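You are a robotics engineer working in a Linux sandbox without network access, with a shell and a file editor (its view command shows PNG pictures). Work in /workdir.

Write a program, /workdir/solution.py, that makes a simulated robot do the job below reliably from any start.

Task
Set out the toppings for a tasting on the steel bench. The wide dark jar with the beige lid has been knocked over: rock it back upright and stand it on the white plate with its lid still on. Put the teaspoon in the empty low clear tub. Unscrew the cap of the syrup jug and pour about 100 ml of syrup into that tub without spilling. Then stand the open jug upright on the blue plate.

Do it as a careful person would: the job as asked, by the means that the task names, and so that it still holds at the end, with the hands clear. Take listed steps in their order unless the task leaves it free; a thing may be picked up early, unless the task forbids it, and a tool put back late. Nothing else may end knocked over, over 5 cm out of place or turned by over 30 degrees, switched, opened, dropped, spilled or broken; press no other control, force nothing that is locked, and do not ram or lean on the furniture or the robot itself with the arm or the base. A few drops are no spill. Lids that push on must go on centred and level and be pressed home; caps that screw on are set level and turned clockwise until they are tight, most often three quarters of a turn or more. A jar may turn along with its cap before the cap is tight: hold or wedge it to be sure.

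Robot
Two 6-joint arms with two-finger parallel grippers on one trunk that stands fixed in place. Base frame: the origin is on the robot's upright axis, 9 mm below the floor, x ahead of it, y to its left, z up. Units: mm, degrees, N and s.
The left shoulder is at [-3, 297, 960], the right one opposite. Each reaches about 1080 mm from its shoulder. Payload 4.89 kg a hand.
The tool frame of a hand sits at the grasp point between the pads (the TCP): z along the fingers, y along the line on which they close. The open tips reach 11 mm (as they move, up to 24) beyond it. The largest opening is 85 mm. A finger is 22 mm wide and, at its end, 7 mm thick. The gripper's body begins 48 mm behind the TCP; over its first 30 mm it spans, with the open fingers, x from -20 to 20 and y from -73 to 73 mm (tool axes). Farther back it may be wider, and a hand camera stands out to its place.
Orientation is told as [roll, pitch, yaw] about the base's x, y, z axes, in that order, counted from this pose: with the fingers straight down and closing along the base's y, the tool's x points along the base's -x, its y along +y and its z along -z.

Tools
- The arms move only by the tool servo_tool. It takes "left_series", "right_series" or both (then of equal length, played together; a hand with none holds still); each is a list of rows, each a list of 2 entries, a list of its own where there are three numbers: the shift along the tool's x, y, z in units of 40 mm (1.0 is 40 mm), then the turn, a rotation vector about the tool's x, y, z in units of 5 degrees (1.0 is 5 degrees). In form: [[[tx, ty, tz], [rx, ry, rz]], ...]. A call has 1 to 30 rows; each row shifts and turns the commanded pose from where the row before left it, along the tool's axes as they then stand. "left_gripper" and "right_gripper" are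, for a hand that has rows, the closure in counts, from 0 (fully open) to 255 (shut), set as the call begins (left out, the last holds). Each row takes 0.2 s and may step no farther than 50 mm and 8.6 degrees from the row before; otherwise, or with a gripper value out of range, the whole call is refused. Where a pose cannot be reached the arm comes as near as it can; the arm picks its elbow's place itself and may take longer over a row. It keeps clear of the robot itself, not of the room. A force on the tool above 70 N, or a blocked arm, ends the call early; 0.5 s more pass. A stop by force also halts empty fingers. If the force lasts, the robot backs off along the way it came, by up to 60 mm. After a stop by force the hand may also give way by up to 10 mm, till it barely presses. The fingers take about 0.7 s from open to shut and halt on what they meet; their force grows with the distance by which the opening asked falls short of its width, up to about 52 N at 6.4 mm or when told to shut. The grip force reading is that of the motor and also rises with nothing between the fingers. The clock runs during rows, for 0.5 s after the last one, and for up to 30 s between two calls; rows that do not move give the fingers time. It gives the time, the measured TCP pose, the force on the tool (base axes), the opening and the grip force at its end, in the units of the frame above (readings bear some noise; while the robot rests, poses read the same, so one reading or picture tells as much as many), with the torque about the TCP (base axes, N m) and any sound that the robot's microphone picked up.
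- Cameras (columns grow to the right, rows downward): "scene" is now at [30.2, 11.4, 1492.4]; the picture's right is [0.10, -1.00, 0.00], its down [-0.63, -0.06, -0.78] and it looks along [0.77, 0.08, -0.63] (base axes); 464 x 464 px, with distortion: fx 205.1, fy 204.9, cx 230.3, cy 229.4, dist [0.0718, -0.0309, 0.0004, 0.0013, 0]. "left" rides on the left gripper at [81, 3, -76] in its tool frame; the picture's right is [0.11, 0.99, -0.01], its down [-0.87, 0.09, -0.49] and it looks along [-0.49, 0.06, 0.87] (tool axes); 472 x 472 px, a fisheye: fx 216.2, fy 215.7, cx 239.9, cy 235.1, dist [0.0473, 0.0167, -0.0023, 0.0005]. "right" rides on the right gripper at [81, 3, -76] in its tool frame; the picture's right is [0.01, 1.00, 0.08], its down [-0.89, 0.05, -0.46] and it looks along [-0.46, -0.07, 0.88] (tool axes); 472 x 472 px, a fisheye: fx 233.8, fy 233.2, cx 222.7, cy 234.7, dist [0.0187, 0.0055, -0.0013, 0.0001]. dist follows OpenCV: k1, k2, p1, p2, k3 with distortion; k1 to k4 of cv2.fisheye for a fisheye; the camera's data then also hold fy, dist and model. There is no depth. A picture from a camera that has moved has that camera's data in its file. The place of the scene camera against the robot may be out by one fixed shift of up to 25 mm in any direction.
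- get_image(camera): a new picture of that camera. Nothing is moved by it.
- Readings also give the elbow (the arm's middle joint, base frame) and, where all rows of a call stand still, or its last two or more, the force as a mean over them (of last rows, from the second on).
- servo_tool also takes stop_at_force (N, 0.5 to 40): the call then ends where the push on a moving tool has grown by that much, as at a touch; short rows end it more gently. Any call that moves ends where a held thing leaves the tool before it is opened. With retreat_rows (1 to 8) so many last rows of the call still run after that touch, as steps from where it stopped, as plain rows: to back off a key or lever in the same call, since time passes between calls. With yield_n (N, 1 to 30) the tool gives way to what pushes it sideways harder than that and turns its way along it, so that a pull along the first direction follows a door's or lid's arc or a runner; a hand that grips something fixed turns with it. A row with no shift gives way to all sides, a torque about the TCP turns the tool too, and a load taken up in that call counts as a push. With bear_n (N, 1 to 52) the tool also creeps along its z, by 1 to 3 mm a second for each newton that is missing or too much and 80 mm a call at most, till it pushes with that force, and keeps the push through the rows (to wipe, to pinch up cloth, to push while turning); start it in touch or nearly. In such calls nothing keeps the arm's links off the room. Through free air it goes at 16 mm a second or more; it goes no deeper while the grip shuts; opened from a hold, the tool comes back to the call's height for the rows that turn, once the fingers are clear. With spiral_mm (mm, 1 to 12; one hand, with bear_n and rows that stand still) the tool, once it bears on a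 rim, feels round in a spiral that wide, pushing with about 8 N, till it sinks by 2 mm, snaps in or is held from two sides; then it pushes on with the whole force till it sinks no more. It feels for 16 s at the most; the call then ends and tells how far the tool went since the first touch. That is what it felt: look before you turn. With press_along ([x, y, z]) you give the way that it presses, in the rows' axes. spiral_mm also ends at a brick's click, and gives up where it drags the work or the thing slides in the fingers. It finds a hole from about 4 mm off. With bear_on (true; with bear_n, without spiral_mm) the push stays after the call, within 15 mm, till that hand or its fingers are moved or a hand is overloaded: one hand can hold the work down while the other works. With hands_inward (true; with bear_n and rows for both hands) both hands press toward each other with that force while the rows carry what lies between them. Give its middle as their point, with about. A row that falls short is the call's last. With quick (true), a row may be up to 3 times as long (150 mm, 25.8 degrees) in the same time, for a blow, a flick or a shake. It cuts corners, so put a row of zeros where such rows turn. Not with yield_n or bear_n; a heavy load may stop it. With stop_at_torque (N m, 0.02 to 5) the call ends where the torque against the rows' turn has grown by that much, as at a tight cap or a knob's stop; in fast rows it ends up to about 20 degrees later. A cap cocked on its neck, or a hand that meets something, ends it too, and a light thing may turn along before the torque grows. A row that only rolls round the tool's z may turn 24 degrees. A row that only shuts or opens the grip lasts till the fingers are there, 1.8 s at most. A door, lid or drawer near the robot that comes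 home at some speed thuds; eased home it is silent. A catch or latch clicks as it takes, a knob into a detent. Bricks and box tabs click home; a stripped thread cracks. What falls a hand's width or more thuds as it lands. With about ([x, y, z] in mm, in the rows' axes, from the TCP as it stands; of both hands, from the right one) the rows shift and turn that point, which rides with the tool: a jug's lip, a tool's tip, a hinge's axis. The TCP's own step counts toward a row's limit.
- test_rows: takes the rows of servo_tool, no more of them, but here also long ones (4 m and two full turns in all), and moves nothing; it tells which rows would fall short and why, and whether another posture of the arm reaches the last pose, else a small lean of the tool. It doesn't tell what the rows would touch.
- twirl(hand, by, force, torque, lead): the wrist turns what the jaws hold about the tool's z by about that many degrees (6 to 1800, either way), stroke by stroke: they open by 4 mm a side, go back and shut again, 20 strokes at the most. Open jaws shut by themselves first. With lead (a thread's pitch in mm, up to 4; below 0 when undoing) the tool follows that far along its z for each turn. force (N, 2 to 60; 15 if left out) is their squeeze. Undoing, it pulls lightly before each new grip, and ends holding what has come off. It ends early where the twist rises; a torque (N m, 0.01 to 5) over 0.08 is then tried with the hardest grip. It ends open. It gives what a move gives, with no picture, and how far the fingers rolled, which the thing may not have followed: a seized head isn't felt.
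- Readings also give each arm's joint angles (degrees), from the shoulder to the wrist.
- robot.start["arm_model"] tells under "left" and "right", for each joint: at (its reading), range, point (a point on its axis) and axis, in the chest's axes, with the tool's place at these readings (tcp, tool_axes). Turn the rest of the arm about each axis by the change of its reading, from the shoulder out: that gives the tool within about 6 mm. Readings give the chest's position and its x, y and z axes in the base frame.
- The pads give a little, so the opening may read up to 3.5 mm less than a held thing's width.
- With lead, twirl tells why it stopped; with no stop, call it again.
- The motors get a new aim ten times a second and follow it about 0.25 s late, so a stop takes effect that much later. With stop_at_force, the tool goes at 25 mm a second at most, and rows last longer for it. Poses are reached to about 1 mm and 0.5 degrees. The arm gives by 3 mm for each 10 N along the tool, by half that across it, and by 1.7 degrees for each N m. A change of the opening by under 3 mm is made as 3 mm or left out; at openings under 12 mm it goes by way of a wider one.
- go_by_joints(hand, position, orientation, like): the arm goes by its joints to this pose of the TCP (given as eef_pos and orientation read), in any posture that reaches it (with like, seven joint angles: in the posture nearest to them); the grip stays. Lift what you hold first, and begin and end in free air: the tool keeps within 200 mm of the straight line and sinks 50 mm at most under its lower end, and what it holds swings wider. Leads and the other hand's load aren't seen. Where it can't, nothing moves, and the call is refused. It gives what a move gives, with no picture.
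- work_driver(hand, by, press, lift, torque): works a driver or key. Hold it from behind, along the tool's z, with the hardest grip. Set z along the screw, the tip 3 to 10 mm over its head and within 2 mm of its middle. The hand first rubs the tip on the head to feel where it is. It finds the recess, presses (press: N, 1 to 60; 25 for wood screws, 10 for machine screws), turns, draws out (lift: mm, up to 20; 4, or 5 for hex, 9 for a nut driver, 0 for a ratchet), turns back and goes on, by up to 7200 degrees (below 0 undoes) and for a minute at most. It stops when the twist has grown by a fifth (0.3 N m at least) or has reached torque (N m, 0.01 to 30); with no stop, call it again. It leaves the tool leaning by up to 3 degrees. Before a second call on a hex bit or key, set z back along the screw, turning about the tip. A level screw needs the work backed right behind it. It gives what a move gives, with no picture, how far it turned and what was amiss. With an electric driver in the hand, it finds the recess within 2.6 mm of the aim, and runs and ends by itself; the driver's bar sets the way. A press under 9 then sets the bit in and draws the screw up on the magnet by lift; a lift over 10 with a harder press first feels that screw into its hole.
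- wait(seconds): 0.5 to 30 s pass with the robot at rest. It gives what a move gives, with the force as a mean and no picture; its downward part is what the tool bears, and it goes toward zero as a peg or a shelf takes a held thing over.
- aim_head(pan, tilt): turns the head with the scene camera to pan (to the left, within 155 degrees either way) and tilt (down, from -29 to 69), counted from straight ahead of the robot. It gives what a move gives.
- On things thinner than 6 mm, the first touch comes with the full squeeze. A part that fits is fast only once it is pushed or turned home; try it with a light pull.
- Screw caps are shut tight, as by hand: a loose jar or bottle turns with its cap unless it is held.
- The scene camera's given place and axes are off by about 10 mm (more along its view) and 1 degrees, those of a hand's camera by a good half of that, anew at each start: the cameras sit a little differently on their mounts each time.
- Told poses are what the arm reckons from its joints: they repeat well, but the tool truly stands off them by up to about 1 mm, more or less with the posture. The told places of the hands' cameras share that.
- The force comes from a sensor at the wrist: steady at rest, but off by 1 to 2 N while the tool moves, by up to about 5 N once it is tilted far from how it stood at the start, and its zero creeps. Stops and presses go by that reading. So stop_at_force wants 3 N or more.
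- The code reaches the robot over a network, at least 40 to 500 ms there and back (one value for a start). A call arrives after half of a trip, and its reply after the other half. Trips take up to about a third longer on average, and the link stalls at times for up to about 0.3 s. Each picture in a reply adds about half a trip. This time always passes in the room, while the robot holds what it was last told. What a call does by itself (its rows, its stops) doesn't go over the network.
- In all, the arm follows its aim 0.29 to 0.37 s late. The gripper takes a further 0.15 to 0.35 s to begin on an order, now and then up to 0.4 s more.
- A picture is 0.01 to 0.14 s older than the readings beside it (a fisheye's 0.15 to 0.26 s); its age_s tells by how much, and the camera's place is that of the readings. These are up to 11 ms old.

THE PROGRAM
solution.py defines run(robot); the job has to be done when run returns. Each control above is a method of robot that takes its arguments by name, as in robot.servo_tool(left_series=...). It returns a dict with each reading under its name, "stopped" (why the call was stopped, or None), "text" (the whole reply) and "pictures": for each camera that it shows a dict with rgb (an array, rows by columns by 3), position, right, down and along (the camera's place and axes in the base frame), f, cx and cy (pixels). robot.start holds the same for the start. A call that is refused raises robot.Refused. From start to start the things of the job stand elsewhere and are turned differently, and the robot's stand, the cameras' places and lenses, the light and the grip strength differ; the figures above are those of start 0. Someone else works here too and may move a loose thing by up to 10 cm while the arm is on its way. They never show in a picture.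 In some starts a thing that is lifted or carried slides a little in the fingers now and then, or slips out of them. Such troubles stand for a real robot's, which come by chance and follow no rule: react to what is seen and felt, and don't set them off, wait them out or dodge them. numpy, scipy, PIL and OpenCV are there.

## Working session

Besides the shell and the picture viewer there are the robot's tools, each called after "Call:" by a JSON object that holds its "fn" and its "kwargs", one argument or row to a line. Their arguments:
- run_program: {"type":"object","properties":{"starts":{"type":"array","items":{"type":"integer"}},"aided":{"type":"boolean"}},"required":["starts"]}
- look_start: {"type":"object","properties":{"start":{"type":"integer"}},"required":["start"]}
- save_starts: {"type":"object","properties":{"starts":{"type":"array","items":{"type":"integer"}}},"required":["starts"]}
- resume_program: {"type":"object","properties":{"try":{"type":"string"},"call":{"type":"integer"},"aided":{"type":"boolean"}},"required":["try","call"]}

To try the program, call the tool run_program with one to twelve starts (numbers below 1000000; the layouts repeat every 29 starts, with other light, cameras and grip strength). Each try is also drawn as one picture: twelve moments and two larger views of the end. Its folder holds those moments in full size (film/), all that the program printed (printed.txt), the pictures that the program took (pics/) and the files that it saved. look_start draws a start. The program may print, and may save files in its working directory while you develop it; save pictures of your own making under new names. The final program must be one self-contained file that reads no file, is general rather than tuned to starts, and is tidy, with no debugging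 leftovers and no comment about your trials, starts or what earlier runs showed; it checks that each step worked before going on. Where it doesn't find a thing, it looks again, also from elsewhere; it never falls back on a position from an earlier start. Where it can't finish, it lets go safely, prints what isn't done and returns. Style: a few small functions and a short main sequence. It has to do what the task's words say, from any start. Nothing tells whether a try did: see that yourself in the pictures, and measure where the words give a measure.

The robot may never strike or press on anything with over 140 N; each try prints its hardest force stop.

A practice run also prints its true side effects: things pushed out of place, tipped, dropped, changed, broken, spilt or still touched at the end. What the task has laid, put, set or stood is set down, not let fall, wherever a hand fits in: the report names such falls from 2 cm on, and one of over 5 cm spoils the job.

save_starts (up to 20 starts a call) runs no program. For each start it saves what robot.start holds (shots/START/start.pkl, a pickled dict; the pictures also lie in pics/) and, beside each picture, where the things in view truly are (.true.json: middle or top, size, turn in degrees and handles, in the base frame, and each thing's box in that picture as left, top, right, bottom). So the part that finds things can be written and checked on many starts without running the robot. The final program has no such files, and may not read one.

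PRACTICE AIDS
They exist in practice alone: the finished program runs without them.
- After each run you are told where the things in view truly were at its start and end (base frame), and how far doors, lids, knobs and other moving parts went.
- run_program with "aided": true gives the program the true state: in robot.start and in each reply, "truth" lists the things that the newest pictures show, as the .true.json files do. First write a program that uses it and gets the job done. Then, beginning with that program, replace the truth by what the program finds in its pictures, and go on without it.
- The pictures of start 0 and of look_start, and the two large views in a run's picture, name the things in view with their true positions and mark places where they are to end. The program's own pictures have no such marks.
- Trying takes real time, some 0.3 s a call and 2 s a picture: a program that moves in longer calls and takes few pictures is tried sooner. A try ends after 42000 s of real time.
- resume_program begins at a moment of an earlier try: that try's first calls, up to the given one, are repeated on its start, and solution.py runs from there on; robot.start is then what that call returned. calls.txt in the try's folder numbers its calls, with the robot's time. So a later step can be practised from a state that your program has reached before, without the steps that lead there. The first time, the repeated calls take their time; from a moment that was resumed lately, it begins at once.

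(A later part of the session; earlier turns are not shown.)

```bash
cd /workdir && wc -l src/*.py && cat src/a_core.py src/b_view.py
```

```text
  199 src/a_core.py
   81 src/b_view.py
  214 src/c_find.py
  247 src/d_bench.py
  214 src/e_carry.py
  349 src/f_steps.py
   41 src/z_main.py
 1345 total
"""Set out the tasting: jar onto the white plate, spoon into the tub, 100 ml of syrup, jug onto the blue plate.

Lengths are mm, angles degrees, places in the base frame. A pose is a pair (TCP, 3x3 tool axes).
"""
import itertools
from collections import Counter, deque
from contextlib import contextmanager, suppress
from dataclasses import dataclass
from operator import itemgetter
from typing import Callable

import cv2
import numpy as np
from scipy.spatial.transform import Rotation

X, Y, UP = np.eye(3)
DOWN = np.diag([-1.0, 1.0, -1.0])
STILL = [[0, 0, 0], [0, 0, 0]]
JOINT_RANGE = np.array([[-120, 120], [-60, 100], [7, 158], [-60, 265], [15, 145], [-172, 172]])
FINGER_BALLS = 6
HAND_BALLS = [[0, 0, -95, 42], [0, 0, -160, 45], [0, 0, -242, 65], [75, 0, -95, 32]]
WRIST_AT_ZERO = np.array([[-1.0, 0, 0], [0, 0, -1], [0, -1, 0]])
OPEN = 85                   # the widest opening of the fingers
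SHUT_TIPS = 24              # how far the shut fingers reach beyond the TCP
PARKED = [350, 550, 1250]   # where the left hand waits; the right one opposite
OVERHEAD = 260              # a hand this high over the bench clears all that stands on it
USUAL_BENCH_HEIGHT = 850    # only to aim the first pictures; the true height is felt
MARGIN = 5                  # between the spheres round an arm and the things on the bench
PLATE_FLOOR = 6


class Trouble(Exception):
    """A step did not work out."""


class Blocked(Trouble):
    """No arm has a way to do it, as things stand."""


class Lost(Trouble):
    """Trying again won't help."""


# ---------------------------------------------------------------- geometry

def turn(axis, angle):
    return cv2.Rodrigues(np.asarray(axis, float) * np.radians(angle))[0]


def heading(angle):
    a = np.radians(angle)
    return np.stack([np.cos(a), np.sin(a), 0 * a], -1)


def bearing(vector):
    return np.degrees(np.arctan2(vector[1], vector[0]))


def wrap(angle):
    return (angle + 180) % 360 - 180


def fanned(step, limit=180):
    """Angles either way from 0, the smallest first."""
    return sorted(range(-limit, min(limit, 179) + 1, step), key=abs)


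def apart(a, b):
    """Distance in plan view."""
    return np.linalg.norm(np.asarray(a)[..., :2] - np.asarray(b)[..., :2], axis=-1)


def lowest(balls):
    return (balls[:, 2] - balls[:, 3]).min()


def pitched(azimuth, pitch, roll=0):
    """Tool axes with the fingers `pitch` below level. Unrolled, they close level and the camera trails."""
    return turn(UP, azimuth) @ turn(Y, pitch - 90) @ DOWN @ turn(UP, roll)


def holding(point, axes, ahead):
    """The pose that has `point` so far ahead of the TCP."""
    return point - ahead * axes[:, 2], axes


def shifted(pose, shift):
    return pose[0] + shift, pose[1]


def upright(at, yaw):
    return at, turn(UP, yaw)


def within(frame, pose):
    """A pose given in a thing's own frame, put in the base frame."""
    return frame[0] + frame[1] @ pose[0], frame[1] @ pose[1]


# ---------------------------------------------------------------- arms

class Arm:
    def __init__(self, robot, name):
        self.robot, self.name, self.reply = robot, name, robot.start
        self.mirror = np.diag([1.0, 1 if name == "left" else -1, 1])
        self.base = self.mirror @ [60, 420, 960]
        self.aim = self.pose()
        self.lens = self.aim[1].T @ (robot.start["pictures"][name]["position"] - self.aim[0])
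        self.lens_error = np.zeros(3)

    def read(self, what):
        return np.array(self.reply[f"{self.name}_{what}"])

    def pose(self):
        return self.read("eef_pos"), Rotation.from_euler("xyz", self.read("orientation"), True).as_matrix() @ DOWN

    def forward(self, q):
        swing, hand = turn(UP, -q[0]), turn(Y, q[1] + q[2] - q[3])
        wrist = 425 * turn(Y, q[1]) @ UP + 392 * turn(Y, q[1] + q[2]) @ UP + 100 * hand @ X - 134 * Y
        axes = swing @ hand @ turn(X, q[4]) @ turn(Y, q[5]) @ WRIST_AT_ZERO
        return self.base + self.mirror @ (swing @ wrist + 242 * axes[:, 2]), self.mirror @ axes @ self.mirror

    def joints(self, pose, slack=0):
        """Joint angles for a pose, elbow up and wrist unflipped, or None if it is out of reach."""
        axes = self.mirror @ pose[1] @ self.mirror
        wrist = self.mirror @ (pose[0] - self.base) - 242 * axes[:, 2]
        out = np.sqrt(max(wrist[:2] @ wrist[:2] - 134 ** 2, 0))
        swing = bearing(wrist) + bearing([out, 134])
        m = turn(UP, -swing) @ axes @ WRIST_AT_ZERO.T
        hand = bearing([m[2, 1], m[0, 1]])
        out, up = np.array([out, wrist[2]]) - 100 * heading(-hand)[:2]
        elbow = np.degrees(np.arccos(np.clip((out ** 2 + up ** 2 - 425 ** 2 - 392 ** 2) / (2 * 425 * 392), -1, 1)))
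        shoulder = bearing([up, out]) - bearing(425 * X + 392 * heading(elbow))
        q = np.array([-swing, shoulder, elbow, wrap(shoulder + elbow - hand - 104) + 104,
                      np.degrees(np.arccos(np.clip(m[1, 1], -1, 1))), bearing([-m[1, 2], m[1, 0]])])
        off_trunk = apart(self.mirror @ self.base, -425 * np.sin(np.radians(shoulder)) * heading(swing)) - 140
        return q if min(*q - JOINT_RANGE[:, 0], *JOINT_RANGE[:, 1] - q, off_trunk / 5) >= -slack else None

    def balls(self, q, opening):
        """Spheres (x, y, z, radius) that enclose the hand, the wrist and the forearm."""
        place, axes = self.forward(q)
        tip = [0, opening / 2 + 6, 10 - (opening / 28) ** 2, 13]
        finger = np.array([tip, [0, opening / 2 + 12, -20, 17], [0, 50, -60, 25]])
        hand = np.vstack([finger, finger * [1, -1, 1, 1], HAND_BALLS])
        hand[:, :3] = place + hand[:, :3] @ axes.T
        elbow, forearm = 425 * turn(Y, q[1]) @ UP, 392 * turn(Y, q[1] + q[2]) @ UP
        arm = elbow + [0.5 * forearm, 0.75 * forearm, forearm, forearm - 134 * Y]
        return np.vstack([hand, np.c_[self.base + arm @ (self.mirror @ turn(UP, -q[0])).T, [50, 50, 65, 65]]])

    def send(self, rows, **options):
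        self.reply = self.robot.servo_tool(**{f"{self.name}_series": rows}, **options)

    def follow(self, poses, step=40, swing=7, **options):
        """Go straight from pose to pose. Returns why the robot stopped early, or None."""
        rows, (place, axes) = [], self.aim
        for goal, goal_axes in poses:
            spin = Rotation.from_matrix(axes.T @ goal_axes).as_rotvec(degrees=True)
            count = int(max(np.linalg.norm(goal - place) / step, np.linalg.norm(spin) / swing)) + 1
            for _ in range(count):
                rows.append([(axes.T @ (goal - place) / count / 40).tolist(), (spin / count / 5).tolist()])
                axes = axes @ turn(spin, 1 / count)
            place = goal
        self.aim = poses[-1]
        for first in range(0, len(rows), 30):
            self.send(rows[first:first + 30], **options)
            why = self.reply["stopped"] or next((key for key in self.reply if "out of reach" in key), None)
            if why:
                self.aim = self.pose()
                return why
        return None

    def move(self, *poses, **options):
        why = self.follow(poses, **options)
        if why:
            raise Trouble(f"the {self.name} arm {why}")

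    def lifted(self, q, height):
        """The joint angles with the upper arm, then the forearm raised till all of the hand is that high."""
        while lowest(self.balls(q, OPEN)) < height and q[1] + q[2] > 0:
            q = q - ([0, 1, 0, 1, 0, 0] if q[1] > -10 else [0, 0, 1, 1, 0, 0])
        return q

    def travel(self, pose, height):
        """Swing the arm to a pose by its joints, passing at that height at least."""
        start, end = self.joints(self.aim, slack=90), self.joints(pose)
        if end is None:
            raise Trouble(f"a place is out of the {self.name} arm's reach")
        stops = [start, self.lifted(start, height), self.lifted(end, height), end]
        self.move(*[self.forward(q) for a, b in zip(stops, stops[1:])
                    for q in np.linspace(a, b, int(np.ceil(abs(b - a).max() / 12)) + 1)[1:]], pose, step=48, swing=8)

    def grip(self, opening):
        self.send([STILL], **{f"{self.name}_gripper": int(round(255 - 3 * opening))})

    def push(self):
        """The upward force on the tool at rest."""
        self.send([STILL] * 2)
        self.reply = self.robot.wait(seconds=1)
        return self.read("mean force")[2]


# ---------------------------------------------------------------- pictures

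def grid(*axes):
    return np.array(list(itertools.product(*axes)), float)


def climb(score, start, steps, halvings=3):
    """Pattern search for the maximum of a score that takes many candidates at once."""
    best, steps = np.array(start, float), np.array(steps, float)
    pattern = grid(*[(0, -1, 1)] * len(best))
    for _ in range(40):
        values = score(best + pattern * steps)
        best += pattern[values.argmax()] * steps
        if values.argmax() == 0:
            if halvings == 0:
                break
            steps, halvings = steps / 2, halvings - 1
    return best, values.max()


class View:
    """A picture of a hand camera, split into layers that can be read at points in space."""

    def __init__(self, picture, pose, lens_error):
        self.picture, self.pose = picture, pose
        self.eye = picture["position"] + pose[1] @ lens_error
        self.axes = np.array([picture["right"], picture["down"], picture["along"]])
        r, g, b = cv2.split(np.log(cv2.GaussianBlur(picture["rgb"].astype(np.float32), (0, 0), 0.7) + 8))
        self.grey = (r + g + b) / 3
        steel = (self.grey > 4.3) & (self.grey < 5.5) & (np.hypot(r - g, g - b) < 0.3)
        self.red, self.yellow, self.blue = (tint - np.median(tint[steel]) for tint in (r - g, g - b, b - r))
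        self.beige = np.exp(-((self.yellow - 0.42) / 0.25) ** 2 - ((self.red - 0.13) / 0.2) ** 2) * (self.grey > 3.7)
        self.lines = cv2.morphologyEx(self.grey, cv2.MORPH_TOPHAT, np.ones((7, 7)))
        bend = abs(self.grey - cv2.GaussianBlur(self.grey, (0, 0), 1.5))
        self.grain = np.log(cv2.GaussianBlur(bend, (0, 0), 1) + 0.004)
        self.grain -= np.median(self.grain[steel])
        self.bare = np.float32((self.grain < 0.7) & (np.hypot(self.red, self.yellow) < 0.3) & (self.grey > 3.7))

    def pixels(self, points):
        c = self.picture
        x, y, z = np.tensordot(self.axes, points - self.eye, (1, -1)).astype(np.float32)
        off_axis = np.hypot(x, y) + 1e-6
        angle = np.arctan2(off_axis, z)
        scale = angle * np.polyval(np.float32([*c["dist"][::-1], 1]), np.minimum(angle, 1.5) ** 2) / off_axis
        return np.float32(x * scale * c["f"] + c["cx"]), np.float32(y * scale * c["fy"] + c["cy"])

    def read(self, layer, points):
        """The layer's values where the points appear; NaN outside the picture."""
        columns, rows = self.pixels(points.reshape(-1, *points.shape[-2:]))
        return cv2.remap(layer, columns, rows, cv2.INTER_LINEAR, borderValue=np.nan).reshape(points.shape[:-1])

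    def contrast(self, layer, inside, outside, full):
        """From -1 to 1: how far the layer is higher at the inside points than at their outside partners."""
        return np.nan_to_num(np.tanh((self.read(layer, inside) - self.read(layer, outside)) / full)).mean(-1)

    def edge(self, layer, points, outward, full):
        """The contrast across an outline, taken close to it and a little farther off."""
        return np.mean([self.contrast(layer, points - step, points + step, full) for step in (outward, 2 * outward)], 0)


def pad_edges():
    """Pairs of points, light side and dark side, along the edges of the open finger pads in the tool frame."""
    edges = [((11, 43.7, -24), (11, 43.7, 6), Y), ((11, 48.8, -24), (11, 48.8, -1), -Y),
             ((11, 45, -26.3), (11, 48, -26.3), UP), ((-7, 42.5, 11), (7, 42.5, 11), UP),
             ((-11, 42.5, -22), (-11, 42.5, 8), -Y)]
    pairs = np.concatenate([[np.linspace(a, b, 8) + side * light for side in (1, -1)] for a, b, light in edges], 1)
    return np.concatenate([pairs, pairs * [1, -1, 1]], 1)


def lens_error(view):
    """How far the camera sits from its given place, in tool axes, found from where it sees the open fingers."""
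    place, axes = view.pose

    def score(shifts):
        light, dark = place + (pad_edges()[:, None] - shifts[:, None]) @ axes.T
        return view.contrast(view.grey, light, dark, 1)

    shifts = grid(np.arange(-15, 16, 1.5), np.arange(-15, 16, 1), np.arange(-27, 28, 1.5))
    return climb(score, shifts[score(shifts).argmax()], [1, 1, 1])[0]
```

```bash
cd /workdir && cat src/c_find.py src/d_bench.py
```

```text
# ---------------------------------------------------------------- what the things look like
# Each function scores many guesses at once: `at` is where the thing stands, `ahead` the way it points,
# and `blur` how far the guess may be off.

ROUND = heading(np.arange(0, 360, 10))
BOTH = np.array([1, -1])[:, None, None, None]
TUB_FLOOR_RADIUS, TUB_FLARE = 39.7, 1 / 6


def unit(vectors):
    return vectors / np.linalg.norm(vectors, axis=-1, keepdims=True)


def along(first, last, count):
    return np.linspace(first, last, count)[:, None]


def disc(view, layer, centre, radius, blur, full):
    return view.edge(layer, centre + radius * ROUND, blur * ROUND, full)


def drum(view, layer, at, radius, heights, blur, full):
    """Contrast round an upright cylinder whose outline runs at one height on the near side, at another behind."""
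    near = (ROUND * (view.eye - at)).sum(-1, keepdims=True) > radius
    return disc(view, layer, at + np.where(near, *heights) * UP, radius, blur, full)


def flanks(view, layer, centres, axis, radius, blur, full):
    """Contrast along the two straight outlines of a round body."""
    ray = centres - view.eye
    across = BOTH * unit(np.cross(axis, ray))
    return view.edge(layer, centres + radius * across, blur * across, full).mean(0)


def white_plate(view, at, ahead, blur):
    face = view.read(view.grey, at + 15 * UP + 80 * ROUND)
    uneven = np.median(np.nan_to_num(abs(face - np.roll(face, 3, -1)), nan=1), -1)
    lighter = disc(view, view.grey, at + 19 * UP, 100, blur, 0.2)
    warmer = disc(view, view.blue, at + 19 * UP, 100, blur, -0.05)
    return np.maximum(lighter, (lighter + 2 * warmer) / 3) - uneven


def blue_plate(view, at, ahead, blur):
    return disc(view, view.blue, at + 19 * UP, 100, blur, 1)


def tub(view, at, ahead, blur):
    rim, wide = at + 59 * UP + 50.25 * ROUND, cv2.dilate(view.lines, np.ones((3, 3)))
    lines = wide if blur > 3 else (wide + view.lines) / 2
    rise = view.read(lines, rim) - view.read(view.lines, rim + BOTH * (blur + 4) * ROUND).max(0)
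    return np.nan_to_num(np.tanh(rise / 0.15)).mean(-1)


def cap(view, at, ahead, blur):
    return drum(view, view.red, at, 20.5, (0, 20), blur, 0.7)


def jug_cap(view, at, ahead, blur):
    return cap(view, at + 188 * UP, ahead, blur)


def jug_mouth(view, at, ahead, blur):
    shoulder = (view.read(view.grey, at + 160 * UP + 34 * ROUND) > 4.2).mean(-1)
    return shoulder * drum(view, view.grey, at, 13.3, (205, 177), blur, -1.5)


def jug_handle(view, at, ahead, blur):
    bar, across = at + 180 * UP + along(24, 50, 12) * ahead, BOTH * np.cross(UP, ahead)
    middle, flank, beside = (view.read(view.grey, bar + offset * across) for offset in (0, 4, 7.5))
    ridge = np.tanh((middle - flank) / 0.1).min(0).clip(0) + 0.6 * np.tanh(abs(flank - beside) / 0.1).min(0)
    pale = (np.hypot(view.read(view.red, bar), view.read(view.yellow, bar)) < 0.25) & (middle[0] > 4.2)
    return np.nan_to_num(pale * ridge).mean(-1)


def capped_jug(view, at, ahead, blur):
    return jug_cap(view, at, ahead, blur) + 0.1 * jug_handle(view, at, ahead, blur)


def open_jug(view, at, ahead, blur):
    return jug_mouth(view, at, ahead, blur) + 0.1 * jug_handle(view, at, ahead, blur)


def standing_jar(view, at, ahead, blur):
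    return drum(view, view.beige, at, 40.5, (134, 155), blur, 0.6)


def lying_jar(view, at, ahead, blur):
    centre = at + 46 * UP
    across = unit(np.cross(ahead, view.eye - centre))
    angles = along(0.2, np.pi - 0.2, 10)
    near = np.cos(angles) * across + np.sin(angles) * np.cross(across, ahead)

    def end(layer, middle, way, radius, full):
        shows = (way * (view.eye - middle)).sum(-1, keepdims=True) > 0
        return view.edge(layer, middle + radius * np.where(shows, -near, near), blur * (way - shows * near), full)

    shoulder = np.nan_to_num(np.tanh(2 * (4.2 - view.read(view.grey, centre + 28 * ahead + 42 * near)))).mean(-1)
    return np.mean([end(view.beige, centre - 10.5 * ahead, -ahead, 40.5, 0.6),
                    end(view.beige, centre + 10.5 * ahead, ahead, 40.5, 0.6),
                    flanks(view, view.beige, centre + along(-6, 6, 3) * ahead, ahead, 40.5, blur, 0.6),
                    flanks(view, view.grey, centre + along(45, 140, 10) * ahead, ahead, 45, blur + 4, -0.6),
                    end(view.grey, centre + 143 * ahead, ahead, 44, -0.6), shoulder], 0)


def lying_lid(view, at, ahead, blur):
    centre, outward = at + 46 * UP, ROUND[:, :1] * UP + ROUND[:, 1:2] * np.cross(UP, ahead)
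    near = (outward * (view.eye - centre)).sum(-1, keepdims=True) > 40.5
    return view.edge(view.beige, centre + np.where(near, 10.5, -10.5) * ahead + 40.5 * outward, blur * outward, 0.6)


def spoon(view, at, ahead, blur):
    across = np.cross(UP, ahead)
    lengthwise, crosswise = ROUND[:, :1] * ahead, ROUND[:, 1:2] * across
    rim, stem = at + 10 * UP + 20 * lengthwise + 12 * crosswise, at - along(30, 112, 14) * ahead + along(13, 3, 14) * UP
    beside = stem + BOTH * (5 + 2 * blur) * across
    bowl = view.contrast(view.grain, rim, rim + (4 + 2 * blur) * (lengthwise + crosswise), 1.5)
    handle = np.nan_to_num(np.tanh((view.read(view.grain, stem) - view.read(view.grain, beside).max(0)) / 1.5)).mean(-1)
    alone = np.nan_to_num(view.read(view.bare, at - 45 * ahead + 87 * lengthwise + 32 * crosswise)).mean(-1)
    one_sided = view.contrast(view.grey, *beside, 0.3) ** 2
    return (bowl + handle + np.minimum(bowl, handle)) / 3 * alone * (1 - one_sided)


def leaning_spoon(view, at, ahead, blur):
    stem, across = at - along(5, 55, 12) * ahead + along(31, 72, 12) * UP, BOTH * np.cross(UP, ahead)
    bowl = at + 19 * ahead + 16 * UP
    return (0.6 * view.contrast(view.grain, stem + 2.5 * across, stem + 11 * across, 1).mean(0)
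            + 0.4 * view.contrast(view.grain, bowl + 8 * ROUND, bowl + 26 * ROUND, 1))


def spoon_bowl(view, at, ahead, blur):
    return view.contrast(view.grain, at + 9 * UP + 12 * ROUND, at + 9 * UP + 36 * ROUND, 1.5)


def syrup_in(view, at):
    """The millilitres in the tub, from the depth at which a filling of its shape fits the amber outline."""
    light = np.exp(view.grey - (view.red + 2 * view.yellow) / 3)
    near = ROUND @ (view.eye - at) - TUB_FLOOR_RADIUS > TUB_FLARE * (view.eye - at)[2]

    def score(guesses):
        heights = np.where(near, 0, guesses[:, 2:])[..., None]
        outline = at + guesses[:, None] * [1, 1, 0] + heights * UP + (TUB_FLOOR_RADIUS + TUB_FLARE * heights) * ROUND
        return view.edge(light, outline, ROUND, -300)

    covered = (view.read(view.blue, at + along(20, 34, 4)[:, None] * ROUND) < -0.35).mean()
    if covered < 0.5:
        return 15 * covered
    guesses = grid(range(-8, 9, 2), range(-8, 9, 2), range(0, 50, 3))
    depth = climb(score, guesses[score(guesses).argmax()], [1, 1, 2])[0][2] - 1
    return np.pi * depth * (TUB_FLOOR_RADIUS + TUB_FLARE * (1 + depth / 2)) ** 2 / 1000


def jar_lid(view, at, ahead, blur):
    return np.nan_to_num(view.read(view.beige, at + 46 * UP + 25 * ROUND)).mean(-1)


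@dataclass
class Kind:
    looks: Callable     # its score
    cue: Callable       # a score that needs no direction; the same function for a round thing
    blur: float         # the step at which the cue still finds it
    sure: float         # the least score that counts as found
    sight: tuple        # how to look at it: height to aim at, distance, pitch
    posts: list         # upright cylinders that enclose it: how far ahead, height, radius


JUG_POSTS = [(0, 150, 49), (0, 210, 22), (42, 190, 14)]
KINDS = {
    "white plate": Kind(white_plate, white_plate, 8, 0.5, (0, 360, 58), [(0, 20, 100)]),
    "blue plate": Kind(blue_plate, blue_plate, 12, 0.35, (0, 360, 58), [(0, 20, 100)]),
    "lying jar": Kind(lying_jar, jar_lid, 12, 0.4, (46, 290, 70), [(20, 92, 50), (65, 92, 50), (110, 92, 52)]),
    "lying lid": Kind(lying_lid, jar_lid, 8, 0.5, (46, 290, 70), []),
    "jar": Kind(standing_jar, standing_jar, 12, 0.5, (150, 230, 75), [(0, 156, 46)]),
    "spoon": Kind(spoon, spoon_bowl, 6, 0.56, (0, 250, 84), [(0, 14, 23), (-45, 14, 15), (-100, 10, 17)]),
    "tub": Kind(tub, tub, 6, 0.6, (30, 300, 58), [(0, 61, 51)]),
    "leaning spoon": Kind(leaning_spoon, tub, 6, 0.37, (30, 280, 85), [(-62, 92, 16)]),
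    "jug": Kind(capped_jug, jug_cap, 8, 0.5, (205, 200, 90), JUG_POSTS),
    "open jug": Kind(open_jug, jug_mouth, 4, 0.65, (205, 200, 90), JUG_POSTS),
    "cap": Kind(cap, cap, 8, 0.4, (10, 300, 75), [(0, 20, 21)]),
}


def scorer(view, looks, level, blur):
    """A score function for rows of (x, y, yaw)."""
    def score(guesses):
        return np.concatenate([looks(view, (part * [1, 1, 0] + level * UP)[:, None], heading(part[:, 2:]), blur)
                               for part in np.array_split(guesses, len(guesses) // 2000 + 1)])
    return score


def fit(view, kind, guess, level):
    """Refine a guess (x, y, yaw). Returns the score, the place and the yaw."""
    fine = max(1.2, np.linalg.norm(view.eye - [*guess[:2], level + kind.sight[0]]) / 140)
    for blur in (max(kind.blur / 2, fine), fine):
        steps = [blur, blur, blur * (kind.looks is not kind.cue)]
        guess, score = climb(scorer(view, kind.looks, level, blur), guess, steps, 2)
    return score, np.array([*guess[:2], level]), guess[2]


def search(view, kind, places, count):
    """The fits at the likeliest few of many places."""
    guesses, level = places * [1, 1, 0], places[0, 2]
    cues, fits = scorer(view, kind.cue, level, kind.blur)(guesses), []
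    for _ in range(count):
        guess = guesses[cues.argmax()]
        cues[apart(guesses, guess) < 40] = -np.inf
        if kind.looks is not kind.cue:
            guess, _ = climb(scorer(view, kind.cue, level, kind.blur / 3), guess, [kind.blur / 2] * 2 + [0], 2)
            span = np.arange(-2, 3) * kind.blur
            turned = guess + grid(span, span, np.arange(0, 360, 4))
            guess = turned[scorer(view, kind.looks, level, kind.blur / 2)(turned).argmax()]
        fits.append(fit(view, kind, guess, level))
    return fits


# ---------------------------------------------------------------- what is known of the bench

def posts_of(name, at, yaw):
    """Upright cylinders (x, y, top, radius) that enclose a thing."""
    return np.array([[*(at + ahead * heading(yaw) + top * UP), radius] for ahead, top, radius in KINDS[name].posts])


def gap(balls, posts):
    beside = apart(balls[:, None], posts) - posts[:, 3]
    above = balls[:, None, 2] - posts[:, 2]
    return (np.hypot(beside.clip(0), above.clip(0)) - balls[:, 3:]).min(initial=np.inf)


class Bench:
    """The arms, the height of the bench top and the place and yaw of each thing that has been seen on it."""

    def __init__(self, robot):
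        self.robot = robot
        self.arms = [Arm(robot, "right"), Arm(robot, "left")]
        for arm in self.arms:
            arm.lens_error = lens_error(View(robot.start["pictures"][arm.name], arm.aim, np.zeros(3)))
        self.facing = robot.start["head pan, tilt"][0]
        self.level = USUAL_BENCH_HEIGHT
        self.things, self.clutter, self.outline = {}, np.zeros((0, 4)), None
        self.homes = {}     # where a plate lay before something fell near it
        self.alarms = []    # places from which a thing seemed to have gone
        self.margin = MARGIN
        self.misses = Counter()
        self.syrup, self.pours = 0, 0
        self.active, self.view, self.sides = None, None, deque([0, 35, -35])

    def spot(self, ahead, left):
        return ahead * heading(self.facing) + left * heading(self.facing + 90) + self.level * UP

    def cells(self, step):
        return self.spot(np.arange(450, 1200, step)[:, None, None], np.arange(-750, 750, step)[:, None])

    def floor(self, at, *but):
        """The point of the bench or of a plate that lies under a place."""
        on_plate = any("plate" in name and apart(at, self.things[name][0]) < 50 for name in self.things.keys() - but)
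        return np.array([*at[:2], self.level + PLATE_FLOOR * on_plate])

    def posts(self, *but):
        return np.vstack([self.clutter, *(posts_of(name, *self.things[name]) for name in self.things.keys() - but)])

    def room(self, at, *but):
        """How far a place is from other things and from the edge of what is known to be bench."""
        posts = self.posts(*but)
        return min((apart(posts, at) - posts[:, 3]).min(), cv2.pointPolygonTest(self.outline, at[:2], True))

    def free_spots(self, near, room, *but):
        spots = [at for at in self.cells(35).reshape(-1, 3) if self.room(at, *but) > room]
        return sorted(spots, key=lambda at: apart(at, near))

    def allows(self, arm, poses, opening, posts, spare=0):
        """Whether the arm can pass through the poses clear of the posts and without unwinding its wrist."""
        last = None
        for pose in poses:
            q = arm.joints(pose, slack=-spare)
            if q is None or (last is not None and abs(q[5] - last[5]) > 120):
                return False
            balls = arm.balls(q, opening)
            if gap(balls, posts) < self.margin + 2 * spare or lowest(balls[FINGER_BALLS:]) < self.level + 8:
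                return False
            last = q
        return True

    def arms_for(self, at):
        return sorted(self.arms, key=lambda arm: apart(arm.base, at) - 200 * (arm is self.active))

    def park(self, arm):
        arm.travel((arm.mirror @ PARKED, DOWN), self.level + OVERHEAD)

    def go(self, arm, pose):
        """Bring one arm to a pose, over everything on the bench and with the other arm out of the way."""
        for other in self.arms:
            if other is not arm and self.active is not arm:
                self.park(other)
        self.active = arm
        arm.travel(pose, self.level + OVERHEAD)

    def picture(self):
        arm = self.active
        arm.send([STILL])
        self.view = View(self.robot.get_image(camera=arm.name)["pictures"][arm.name], arm.pose(), arm.lens_error)
        return self.view

    def clear_side(self, point, distance, pitch, side):
        """The nearest side from which no other tall thing hides a point."""
        posts = self.posts()
        tall = posts[(posts[:, 2] > self.level + 140) & (apart(posts, point) > 55)]

        def leeway(side):
            sight = point - along(distance / 4, distance, 8) * pitched(self.facing + side, pitch)[:, 2]
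            return min(0, gap(np.c_[sight, np.linspace(35, 5, 8)], tall))

        return max((side + turned for turned in fanned(25, 75)), key=leeway)

    def look(self, point, distance, pitch, side=0):
        """A picture of a point. From the robot's side and at a slant, the steel doesn't glare."""
        for flatter, swerve in itertools.product(range(0, pitch - 20, 7), (0, 0.5, 1)):
            for arm in self.arms_for(point):
                azimuth = self.facing + side + swerve * wrap(bearing(point - arm.base) - self.facing - side)
                rolled = [pitched(azimuth, pitch - flatter, roll) for roll in fanned(30)]
                for pose in [(point - distance * axes[:, 2] - axes @ arm.lens, axes) for axes in rolled]:
                    if self.allows(arm, [pose], OPEN, self.posts(), spare=5):
                        self.go(arm, pose)
                        return self.picture()
        raise Trouble("no camera can get to see that place")

    def inspect(self, name, at, side=0):
        height, distance, pitch = KINDS[name].sight
        sight = at + height * UP, distance, pitch - abs(side) // 3
        return self.look(*sight, self.clear_side(*sight, side))

    def survey(self, side=0):
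        return [self.look(self.spot(850, left), 500, 58, side) for left in (420, 150, -100, -300, -500)]

    def candidates(self, views, names):
        """Where a thing may be, as (name, place, yaw), those first on which the pictures agree best."""
        found = []
        for name in names:
            fits = [search(view, KINDS[name], self.cells(KINDS[name].blur).reshape(-1, 3), 6) for view in views]
            for score, at, yaw in itertools.chain(*fits):
                support = sum(max(s * (apart(place, at) < 30) for s, place, _ in seen) for seen in fits)
                found.append(((support + score) / KINDS[name].sure, name, at, yaw))
        kept = []
        for _, name, at, yaw in sorted(found, key=itemgetter(0), reverse=True):
            if all(apart(at, other[1]) > 60 for other in kept):
                kept.append((name, at, yaw))
        return kept

    def triangulate(self, views, name):
        _, at, _ = self.candidates(views, [name])[0]
        return climb(lambda places: sum(KINDS[name].cue(view, places[:, None], X, 3) for view in views), at, [4] * 3)[0]

    def examine(self, names, name, near, side=0):
        """Look closely around a place for a thing in any of its states. Returns (belief, state, place, yaw)."""
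        for _ in range(3):
            view = self.inspect(name, near, side)
            places = self.floor(near, name) + grid(range(-140, 141, 4), range(-140, 141, 4), [0])
            fits = [(score / KINDS[state].sure, state, at, yaw)
                    for state in names for score, at, yaw in search(view, KINDS[state], places, 3)]
            belief, name, at, yaw = max(fits, key=itemgetter(0))
            if belief < 0.7 or apart(at, near) < 20:
                break
            near = at
        return belief, name, at, yaw

    def forget(self, *names):
        self.things = {name: thing for name, thing in self.things.items() if name not in names}

    def note(self, names, sightings):
        """Keep the first sighting that is sure, or else the best that is nearly so. Returns its state or None."""
        best = 0.8, None
        for sighting in sightings:
            best = max(best, sighting, key=itemgetter(0))
            if best[0] >= 1:
                break
        if best[1]:
            self.forget(*names)
            self.things[best[1]] = best[2:]
        return best[1]

    def hunt(self, names, views):
        """Look closely at what a survey shows; failing that, survey again from either side."""
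        surveys = itertools.chain([views], map(self.survey, (-25, 25)))
        leads = (lead for views in surveys for lead in self.candidates(views, names)[:3])
        if state := self.note(names, (self.examine(names, name, at) for name, at, _ in leads)):
            return state
        raise Lost(f"the {names[0]} is nowhere to be seen")

    def locate(self, *names):
        """Find a thing afresh, first where it was and then anywhere. Returns the state that it is in."""
        sightings = (self.examine(names, name, self.things[name][0], side)
                     for name in self.things.keys() & names for side in self.sides)
        return self.note(names, sightings) or self.hunt(names, self.survey())

    def front_edge(self, views):
        """The distance and the bearing of the bench's front edge, where bright steel gives way to darker floor."""
        lines = grid(range(400, 800, 5), self.facing + np.arange(-30, 30))
        inward = heading(lines[:, 1:])
        points = lines[:, :1, None] * inward + along(-500, 500, 50) * np.cross(UP, inward) + self.level * UP
        lit = [np.where(cv2.erode(view.grey, np.ones((9, 9))) > 3.5, view.grey, np.nan) for view in views]
        return lines[sum(view.edge(layer, points, -7 * inward, 0.2) for view, layer in zip(views, lit)).argmax()]

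    def draw_outline(self, edge, inward):
        """Known to be bench top is what lies between the things, and between them and the front edge."""
        points = np.vstack([post[:3] + (post[3] + 15) * ROUND for post in self.posts()])
        depth = points @ heading(inward) - edge
        corners = np.vstack([points - np.outer(back, heading(inward)) for back in (depth, depth.clip(max=0))])
        self.outline = cv2.convexHull(np.float32(corners[:, :2]))

    def map_clutter(self, views, edge, inward):
        """Note what else stands on the bench: whatever no picture shows as bare steel or tape."""
        cells, bare = self.cells(5), []
        rings = [post[:3] + (post[3] + 15) * ROUND for post in self.posts()]
        for view in views:
            tape = np.float32((view.yellow > 0.7) & (view.red > 0))
            layer = np.maximum(view.bare, cv2.dilate(tape, np.ones((13, 13))))
            for ring in rings:
                corners = np.transpose(view.pixels(np.vstack([ring + 10 * UP, ring * [1, 1, 0] + self.level * UP])))
                cv2.fillConvexPoly(layer, cv2.convexHull(np.int32(corners)), np.nan)
            bare.append(view.read(layer, cells))
        taken = (np.fmax.reduce(bare) < 0.5) & (cells @ heading(inward) > edge + 30)
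        taken = cv2.erode(np.uint8(taken), np.ones((3, 3)))[::3, ::3]
        self.clutter = np.insert(cells[::3, ::3][taken > 0] + 55 * UP, 3, 15, axis=1)

    def touch(self, arm, pose, leeway):
        """Lower the shut fingers through a pose till they meet something. Returns whether they did."""
        self.go(arm, shifted(pose, 50 * UP))
        arm.grip(0)
        return bool(arm.follow([shifted(pose, -leeway * UP)], step=2.5, stop_at_force=5))

    def feel_level(self):
        """Touch a free spot with the fingertips to learn the height of the bench."""
        for at in self.free_spots(self.spot(750, -150), 80):
            for arm in self.arms_for(at):
                pose = holding(at, pitched(bearing(at - arm.base), 90), SHUT_TIPS)
                if self.allows(arm, [shifted(pose, 50 * UP), pose], 0, self.posts(), spare=10):
                    felt, tips = self.touch(arm, pose, 50), arm.aim[0][2] - SHUT_TIPS
                    arm.move(shifted(pose, 50 * UP))
                    arm.grip(OPEN)
                    if felt:
                        return tips
        raise Trouble("the bench top can't be felt")

    def reconsider(self, trouble):
        """Next time look from another side and, if the way seemed blocked, plan with less room to spare."""
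        self.sides.rotate()
        if isinstance(trouble, Blocked):
            self.margin = max(self.margin - 3, -10)
            self.clutter[:, 2:] = np.maximum(self.clutter[:, 2:] - [8, 2], [self.level + 15, 5])

    def take_stock(self):
        views = self.survey(self.sides[0] // 2)
        self.level = np.median([self.triangulate(views, name)[2] for name in ("blue plate", "white plate", "jug")])
        for names in (["jug"], ["jar", "lying jar"], ["white plate"], ["blue plate"], ["spoon"], ["tub"]):
            self.hunt(names, views)
        edge = self.front_edge(views)
        self.draw_outline(*edge)
        self.map_clutter(views, *edge)
        self.level = self.feel_level()
        self.things = {name: (at * [1, 1, 0] + self.level * UP, yaw) for name, (at, yaw) in self.things.items()}
        return True
```

```bash
cd /workdir && cat src/e_carry.py src/z_main.py
```

```text
# ---------------------------------------------------------------- picking up and setting down

@dataclass
class Hold:
    """How a thing is gripped."""
    opening: float      # of the fingers as they come and go
    width: float        # of the thing between them
    grasps: list        # tool poses in the thing's own frame, the best first
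    shows: str = None   # what the hand's camera can make out of it from just above such a grasp


def all_round(height, ahead, pitches, azimuths=fanned(15)):
    return [holding(height * UP, pitched(azimuth, pitch, roll), ahead)
            for pitch in pitches for roll in ((0,) if pitch == 90 else (0, 180)) for azimuth in azimuths]


def spoon_grasps():
    """Across the stem, with the lowest corner of the fingertips on the bench."""
    ways = grid((90, 75, 60, 100, 45, 115, 130, 140), fanned(11, 22), (0, 180), (56, 36, 78, 98))
    for pitch, lean, roll, back in sorted(ways, key=lambda way: abs(way - [85, 0, 0, 52]) @ [1, 3, 0, 1.5]):
        axes = turn(X, lean) @ pitched(0, pitch, roll)
        yield holding(-back * X + abs(axes[2]) @ [11, 14, 11] * UP, axes, SHUT_TIPS - 11)


OFF_HANDLE = [turned + side for turned in fanned(15, 30) for side in (0, 180)]
HOLDS = {
    "lying jar": Hold(OPEN, 81, [], "lying lid"),
    "jar": Hold(OPEN, 81, all_round(146, 0, (90, 70, 50)), "jar"),
    "spoon": Hold(26, 6, list(spoon_grasps()), "spoon"),
    "jug": Hold(60, 41, all_round(206, 11, (90, 65, 45, 30)), "jug"),
    "open jug": Hold(55, 32, all_round(194, 10, (90, 65, 45, 30, 22), OFF_HANDLE)),
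    "cap": Hold(60, 41, all_round(18, 11, (90, 65, 45)), "cap"),
}
HANDLE = Hold(35, 10, [], "open jug")
FINGERTIPS = Hold(0, 0, [])
HOVER = 70 * UP


def slid(start, end, count):
    """Evenly spaced frames from one to another."""
    spin = Rotation.from_matrix(end[1] @ start[1].T).as_rotvec(degrees=True)
    return [(start[0] + part * (end[0] - start[0]), turn(spin, part) @ start[1]) for part in np.linspace(0, 1, count)]


def route(bench, name, start, end):
    """Frames that take a thing from above one place to above another, round what lies between or low over it."""
    posts, size = bench.posts(name), max(abs(ahead) + radius for ahead, _, radius in KINDS[name].posts)
    turning = (start[0] + end[0]) / 2 + grid(fanned(40, 160), fanned(40, 160), [0])
    turning = turning[[index == 0 or bench.room(at, name) > 40 for index, at in enumerate(turning)]]
    paths = np.concatenate([np.linspace(start[0], turning, 13)[:-1], np.linspace(turning, end[0], 13)])
    beside = apart(paths[:, :, None], posts) - posts[:, 3]
    crossed = (beside < beside[[0, -1]].min(0).clip(size - 12, size + 12) - 2).any(0)
    heights = np.where(crossed, posts[:, 2], 0).max(1, initial=max(start[0][2], end[0][2])) + 14
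    best = np.argmin(apart(start[0], turning) + apart(turning, end[0]) + 8 * heights)
    return [(np.array([*at[:2], heights[best]]), axes) for at, (_, axes) in zip(paths[::4, best], slid(start, end, 7))]


def lowest_first(bench, name, goals):
    here = upright(*bench.things[name])
    return sorted(goals, key=lambda goal: route(bench, name, here, goal)[0][0][2] > bench.level + 40)


def plan_carry(bench, name, here, goals, posts):
    """An arm, a grasp and the thing's frames on its way to the first goal that can be served; None if there is none."""
    hold = HOLDS[name]
    usable = [(arm, grasp) for grasp in sorted(hold.grasps, key=lambda grasp: bench.misses[id(grasp)])
              for arm in bench.arms_for(here[0]) if bench.allows(arm, [within(here, grasp)], hold.opening, posts)]
    for goal in goals:
        around = posts[apart(posts, goal[0]) > 20]
        for arm, grasp in usable:
            tipped_over = goal[1][2, 2] < 0.99 and within(goal, grasp)[1][2, 2] > -0.6
            if not tipped_over and bench.allows(arm, [within(goal, grasp)], hold.opening, around):
                frames = [here, *route(bench, name, here, goal), goal]
                way = [within(frame, grasp) for frame in (shifted(here, HOVER), *frames, shifted(goal, HOVER))]
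                if bench.allows(arm, way, hold.opening, around):
                    return arm, grasp, frames
    return None


def last_look(bench, name, kind):
    """The small shift of a thing from where it was thought to be, as the hand's camera sees it from just above."""
    (at, yaw), axes = bench.things[name], bench.active.aim[1]
    score, seen, _ = fit(bench.picture(), kind, [*at[:2], yaw], at[2])
    print("DEV hover", name, round(score, 2), seen - at)
    across = unit(axes[:, 1] * [1, 1, 0])
    shift = across * ((seen - at) @ across)
    shift += (seen - at - shift) * axes[2, 2] ** 4    # the flatter the view, the less it tells of distance
    if score < 0.5 * kind.sure or np.linalg.norm(shift) > 10:
        raise Trouble(f"the {name} has moved")
    return shift


def approach(bench, arm, name, pose, hold):
    """Lower the fingers round a thing. Returns by how much the pose had to be shifted."""
    bench.go(arm, shifted(pose, HOVER))
    shift = last_look(bench, name, KINDS[hold.shows]) if hold.shows else np.zeros(3)
    arm.grip(hold.opening)
    arm.aim = arm.pose()
    arm.move(shifted(pose, shift + HOVER / 2))
    arm.move(shifted(pose, shift), step=5, stop_at_force=15)
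    return shift


def holds(arm, hold):
    return abs(arm.read("opening") - hold.width) < 5 and arm.read("grasp_force") > 5


def seize(arm, hold):
    arm.grip(0)
    if not holds(arm, hold):
        raise Trouble("the fingers missed")


def pinch(arm, hold):
    """Grip no harder than need be, so that the thing can swivel between the pads."""
    for short in np.arange(2, 9, 2 / 3):
        arm.grip(hold.width - short)
        if arm.read("grasp_force") > 15:
            break
        arm.grip(hold.opening)
    if not holds(arm, hold):
        raise Trouble("the fingers missed")


def set_down(arm, pose):
    arm.move(shifted(pose, 12 * UP), step=5, stop_at_force=15)
    arm.follow([shifted(pose, -UP)], step=2.5, stop_at_force=15)


@contextmanager
def handling(bench, arm, hold):
    """However the work ends, the hand lets go and rises clear."""
    try:
        yield
    finally:
        arm.grip(hold.opening)
        arm.follow([shifted(arm.aim, HOVER)], step=12)
        arm.grip(OPEN)


def check_target(bench, name):
    """Look past what the hand holds at the thing that it is heading for."""
    at, yaw = bench.things[name]
    places = at + grid(range(-120, 121, 4), range(-120, 121, 4), [0])
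    score, seen, _ = max(search(bench.picture(), KINDS[name], places, 4), key=itemgetter(0))
    print("DEV target", name, round(score, 2), seen - at)
    if score > 0.33 and apart(seen, at) > 14 and all(apart(at, alarm) > 14 for alarm in bench.alarms):
        bench.things[name] = seen, yaw
        bench.alarms.append(at)
        raise Trouble(f"the {name} has moved")


def progress(arm, way):
    return np.argmin([np.linalg.norm(pose[0] - arm.aim[0]) for pose in way])


def planned(bench, planner, name):
    """The plan that a planner finds among the other things. If only the jug is in the way, it is stood aside."""
    if plan := planner(bench.posts(name)):
        return plan
    others = bench.posts(name, "jug")
    if not planner(others):
        raise Blocked(f"no arm has a way to move the {name}")
    at, yaw = bench.things[bench.locate("jug")]
    spots = (spot for spot in bench.free_spots(at, 80, "jug") if planner(np.vstack([others, [*spot + 210 * UP, 90]])))
    goals = [upright(spot, yaw + turned) for spot in itertools.islice(spots, 12) for turned in fanned(30, 30)]
    carry(bench, "jug", lowest_first(bench, "jug", goals))
    raise Trouble("the jug was in the way")


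def carry(bench, name, goals, onto=None):
    """Pick a thing up and set it down at one of the goals; if what it is to stand on has gone, put it back."""
    here = upright(*bench.things[name])
    arm, grasp, frames = planned(bench, lambda posts: plan_carry(bench, name, here, goals, posts), name)
    hold, (first, *over, last) = HOLDS[name], [within(frame, grasp) for frame in frames]
    with handling(bench, arm, hold):
        bench.misses[id(grasp)] += 1
        shift = approach(bench, arm, name, first, hold)
        first, over[0] = shifted(first, shift), shifted(over[0], shift)
        seize(arm, hold)
        bench.misses.clear()
        try:
            arm.move(over[0], step=7)
            arm.move(*over[1:], step=20)
            if onto:
                check_target(bench, onto)
            set_down(arm, last)
            bench.things[name] = frames[-1][0], bearing(frames[-1][1][:, 0])
        except Trouble:
            if holds(arm, hold):
                arm.move(*over[progress(arm, over)::-1], step=20)
                set_down(arm, first)
            else:
                bench.things[name] = bench.floor(frames[progress(arm, over) + 1][0]), bench.things[name][1]
                if onto and apart(bench.things[name][0], bench.things[onto][0]) < 200:
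                    bench.homes[onto] = bench.things[onto][0]
            raise


def bring(bench, name, goals, onto=None):
    """Carry a thing to one of the goals or, if no arm can do that in one go, to a spot from which one can."""
    try:
        return carry(bench, name, goals, onto)
    except Blocked:
        at, yaw = bench.things[name]
    middle = np.mean([ahead for ahead, _, _ in KINDS[name].posts])
    for spot, turned in itertools.product(bench.free_spots((at + goals[0][0]) / 2, 85, name)[:80:2], fanned(45, 90)):
        stop = upright(spot - middle * heading(yaw + turned), yaw + turned)
        if (plan_carry(bench, name, upright(at, yaw), [stop], bench.posts(name, "jug"))
                and plan_carry(bench, name, stop, goals, bench.posts(name, "jug") + [0, 0, 5, 5])):
            return carry(bench, name, [stop])
    raise Blocked(f"no arm has a way to move the {name}")


# ---------------------------------------------------------------- the job

STEPS = {
    "finding the things": Bench.take_stock,
    "standing the jar on the white plate": stand_jar,
    "putting the spoon in the tub": put_spoon,
    "unscrewing the cap": open_syrup,
    "pouring the syrup": pour_syrup,
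    "standing the jug on the blue plate": stand_jug,
}


def persist(step, bench, moves=12):
    bench.margin = MARGIN
    for _ in range(moves):
        try:
            if step(bench):
                return
        except Lost:
            raise
        except Trouble as trouble:
            print(f"Looking again, as {trouble}.")
            bench.reconsider(trouble)
    raise Lost("it failed too often")


def run(robot):
    bench, undone = Bench(robot), list(STEPS)
    try:
        while undone:
            persist(STEPS[undone[0]], bench)
            undone.pop(0)
        print(f"The tasting is set out, with about {bench.syrup:.0f} ml of syrup.")
        if bench.syrup < ENOUGH:
            print("Not done: the rest of the portion, as no more came out of the jug.")
    except (Trouble, robot.Refused) as trouble:
        print(f"Stopping, as {trouble}. Not done: {'; '.join(undone)}.")
    with suppress(Trouble, robot.Refused):
        bench.park(bench.active or bench.arms[0])
```

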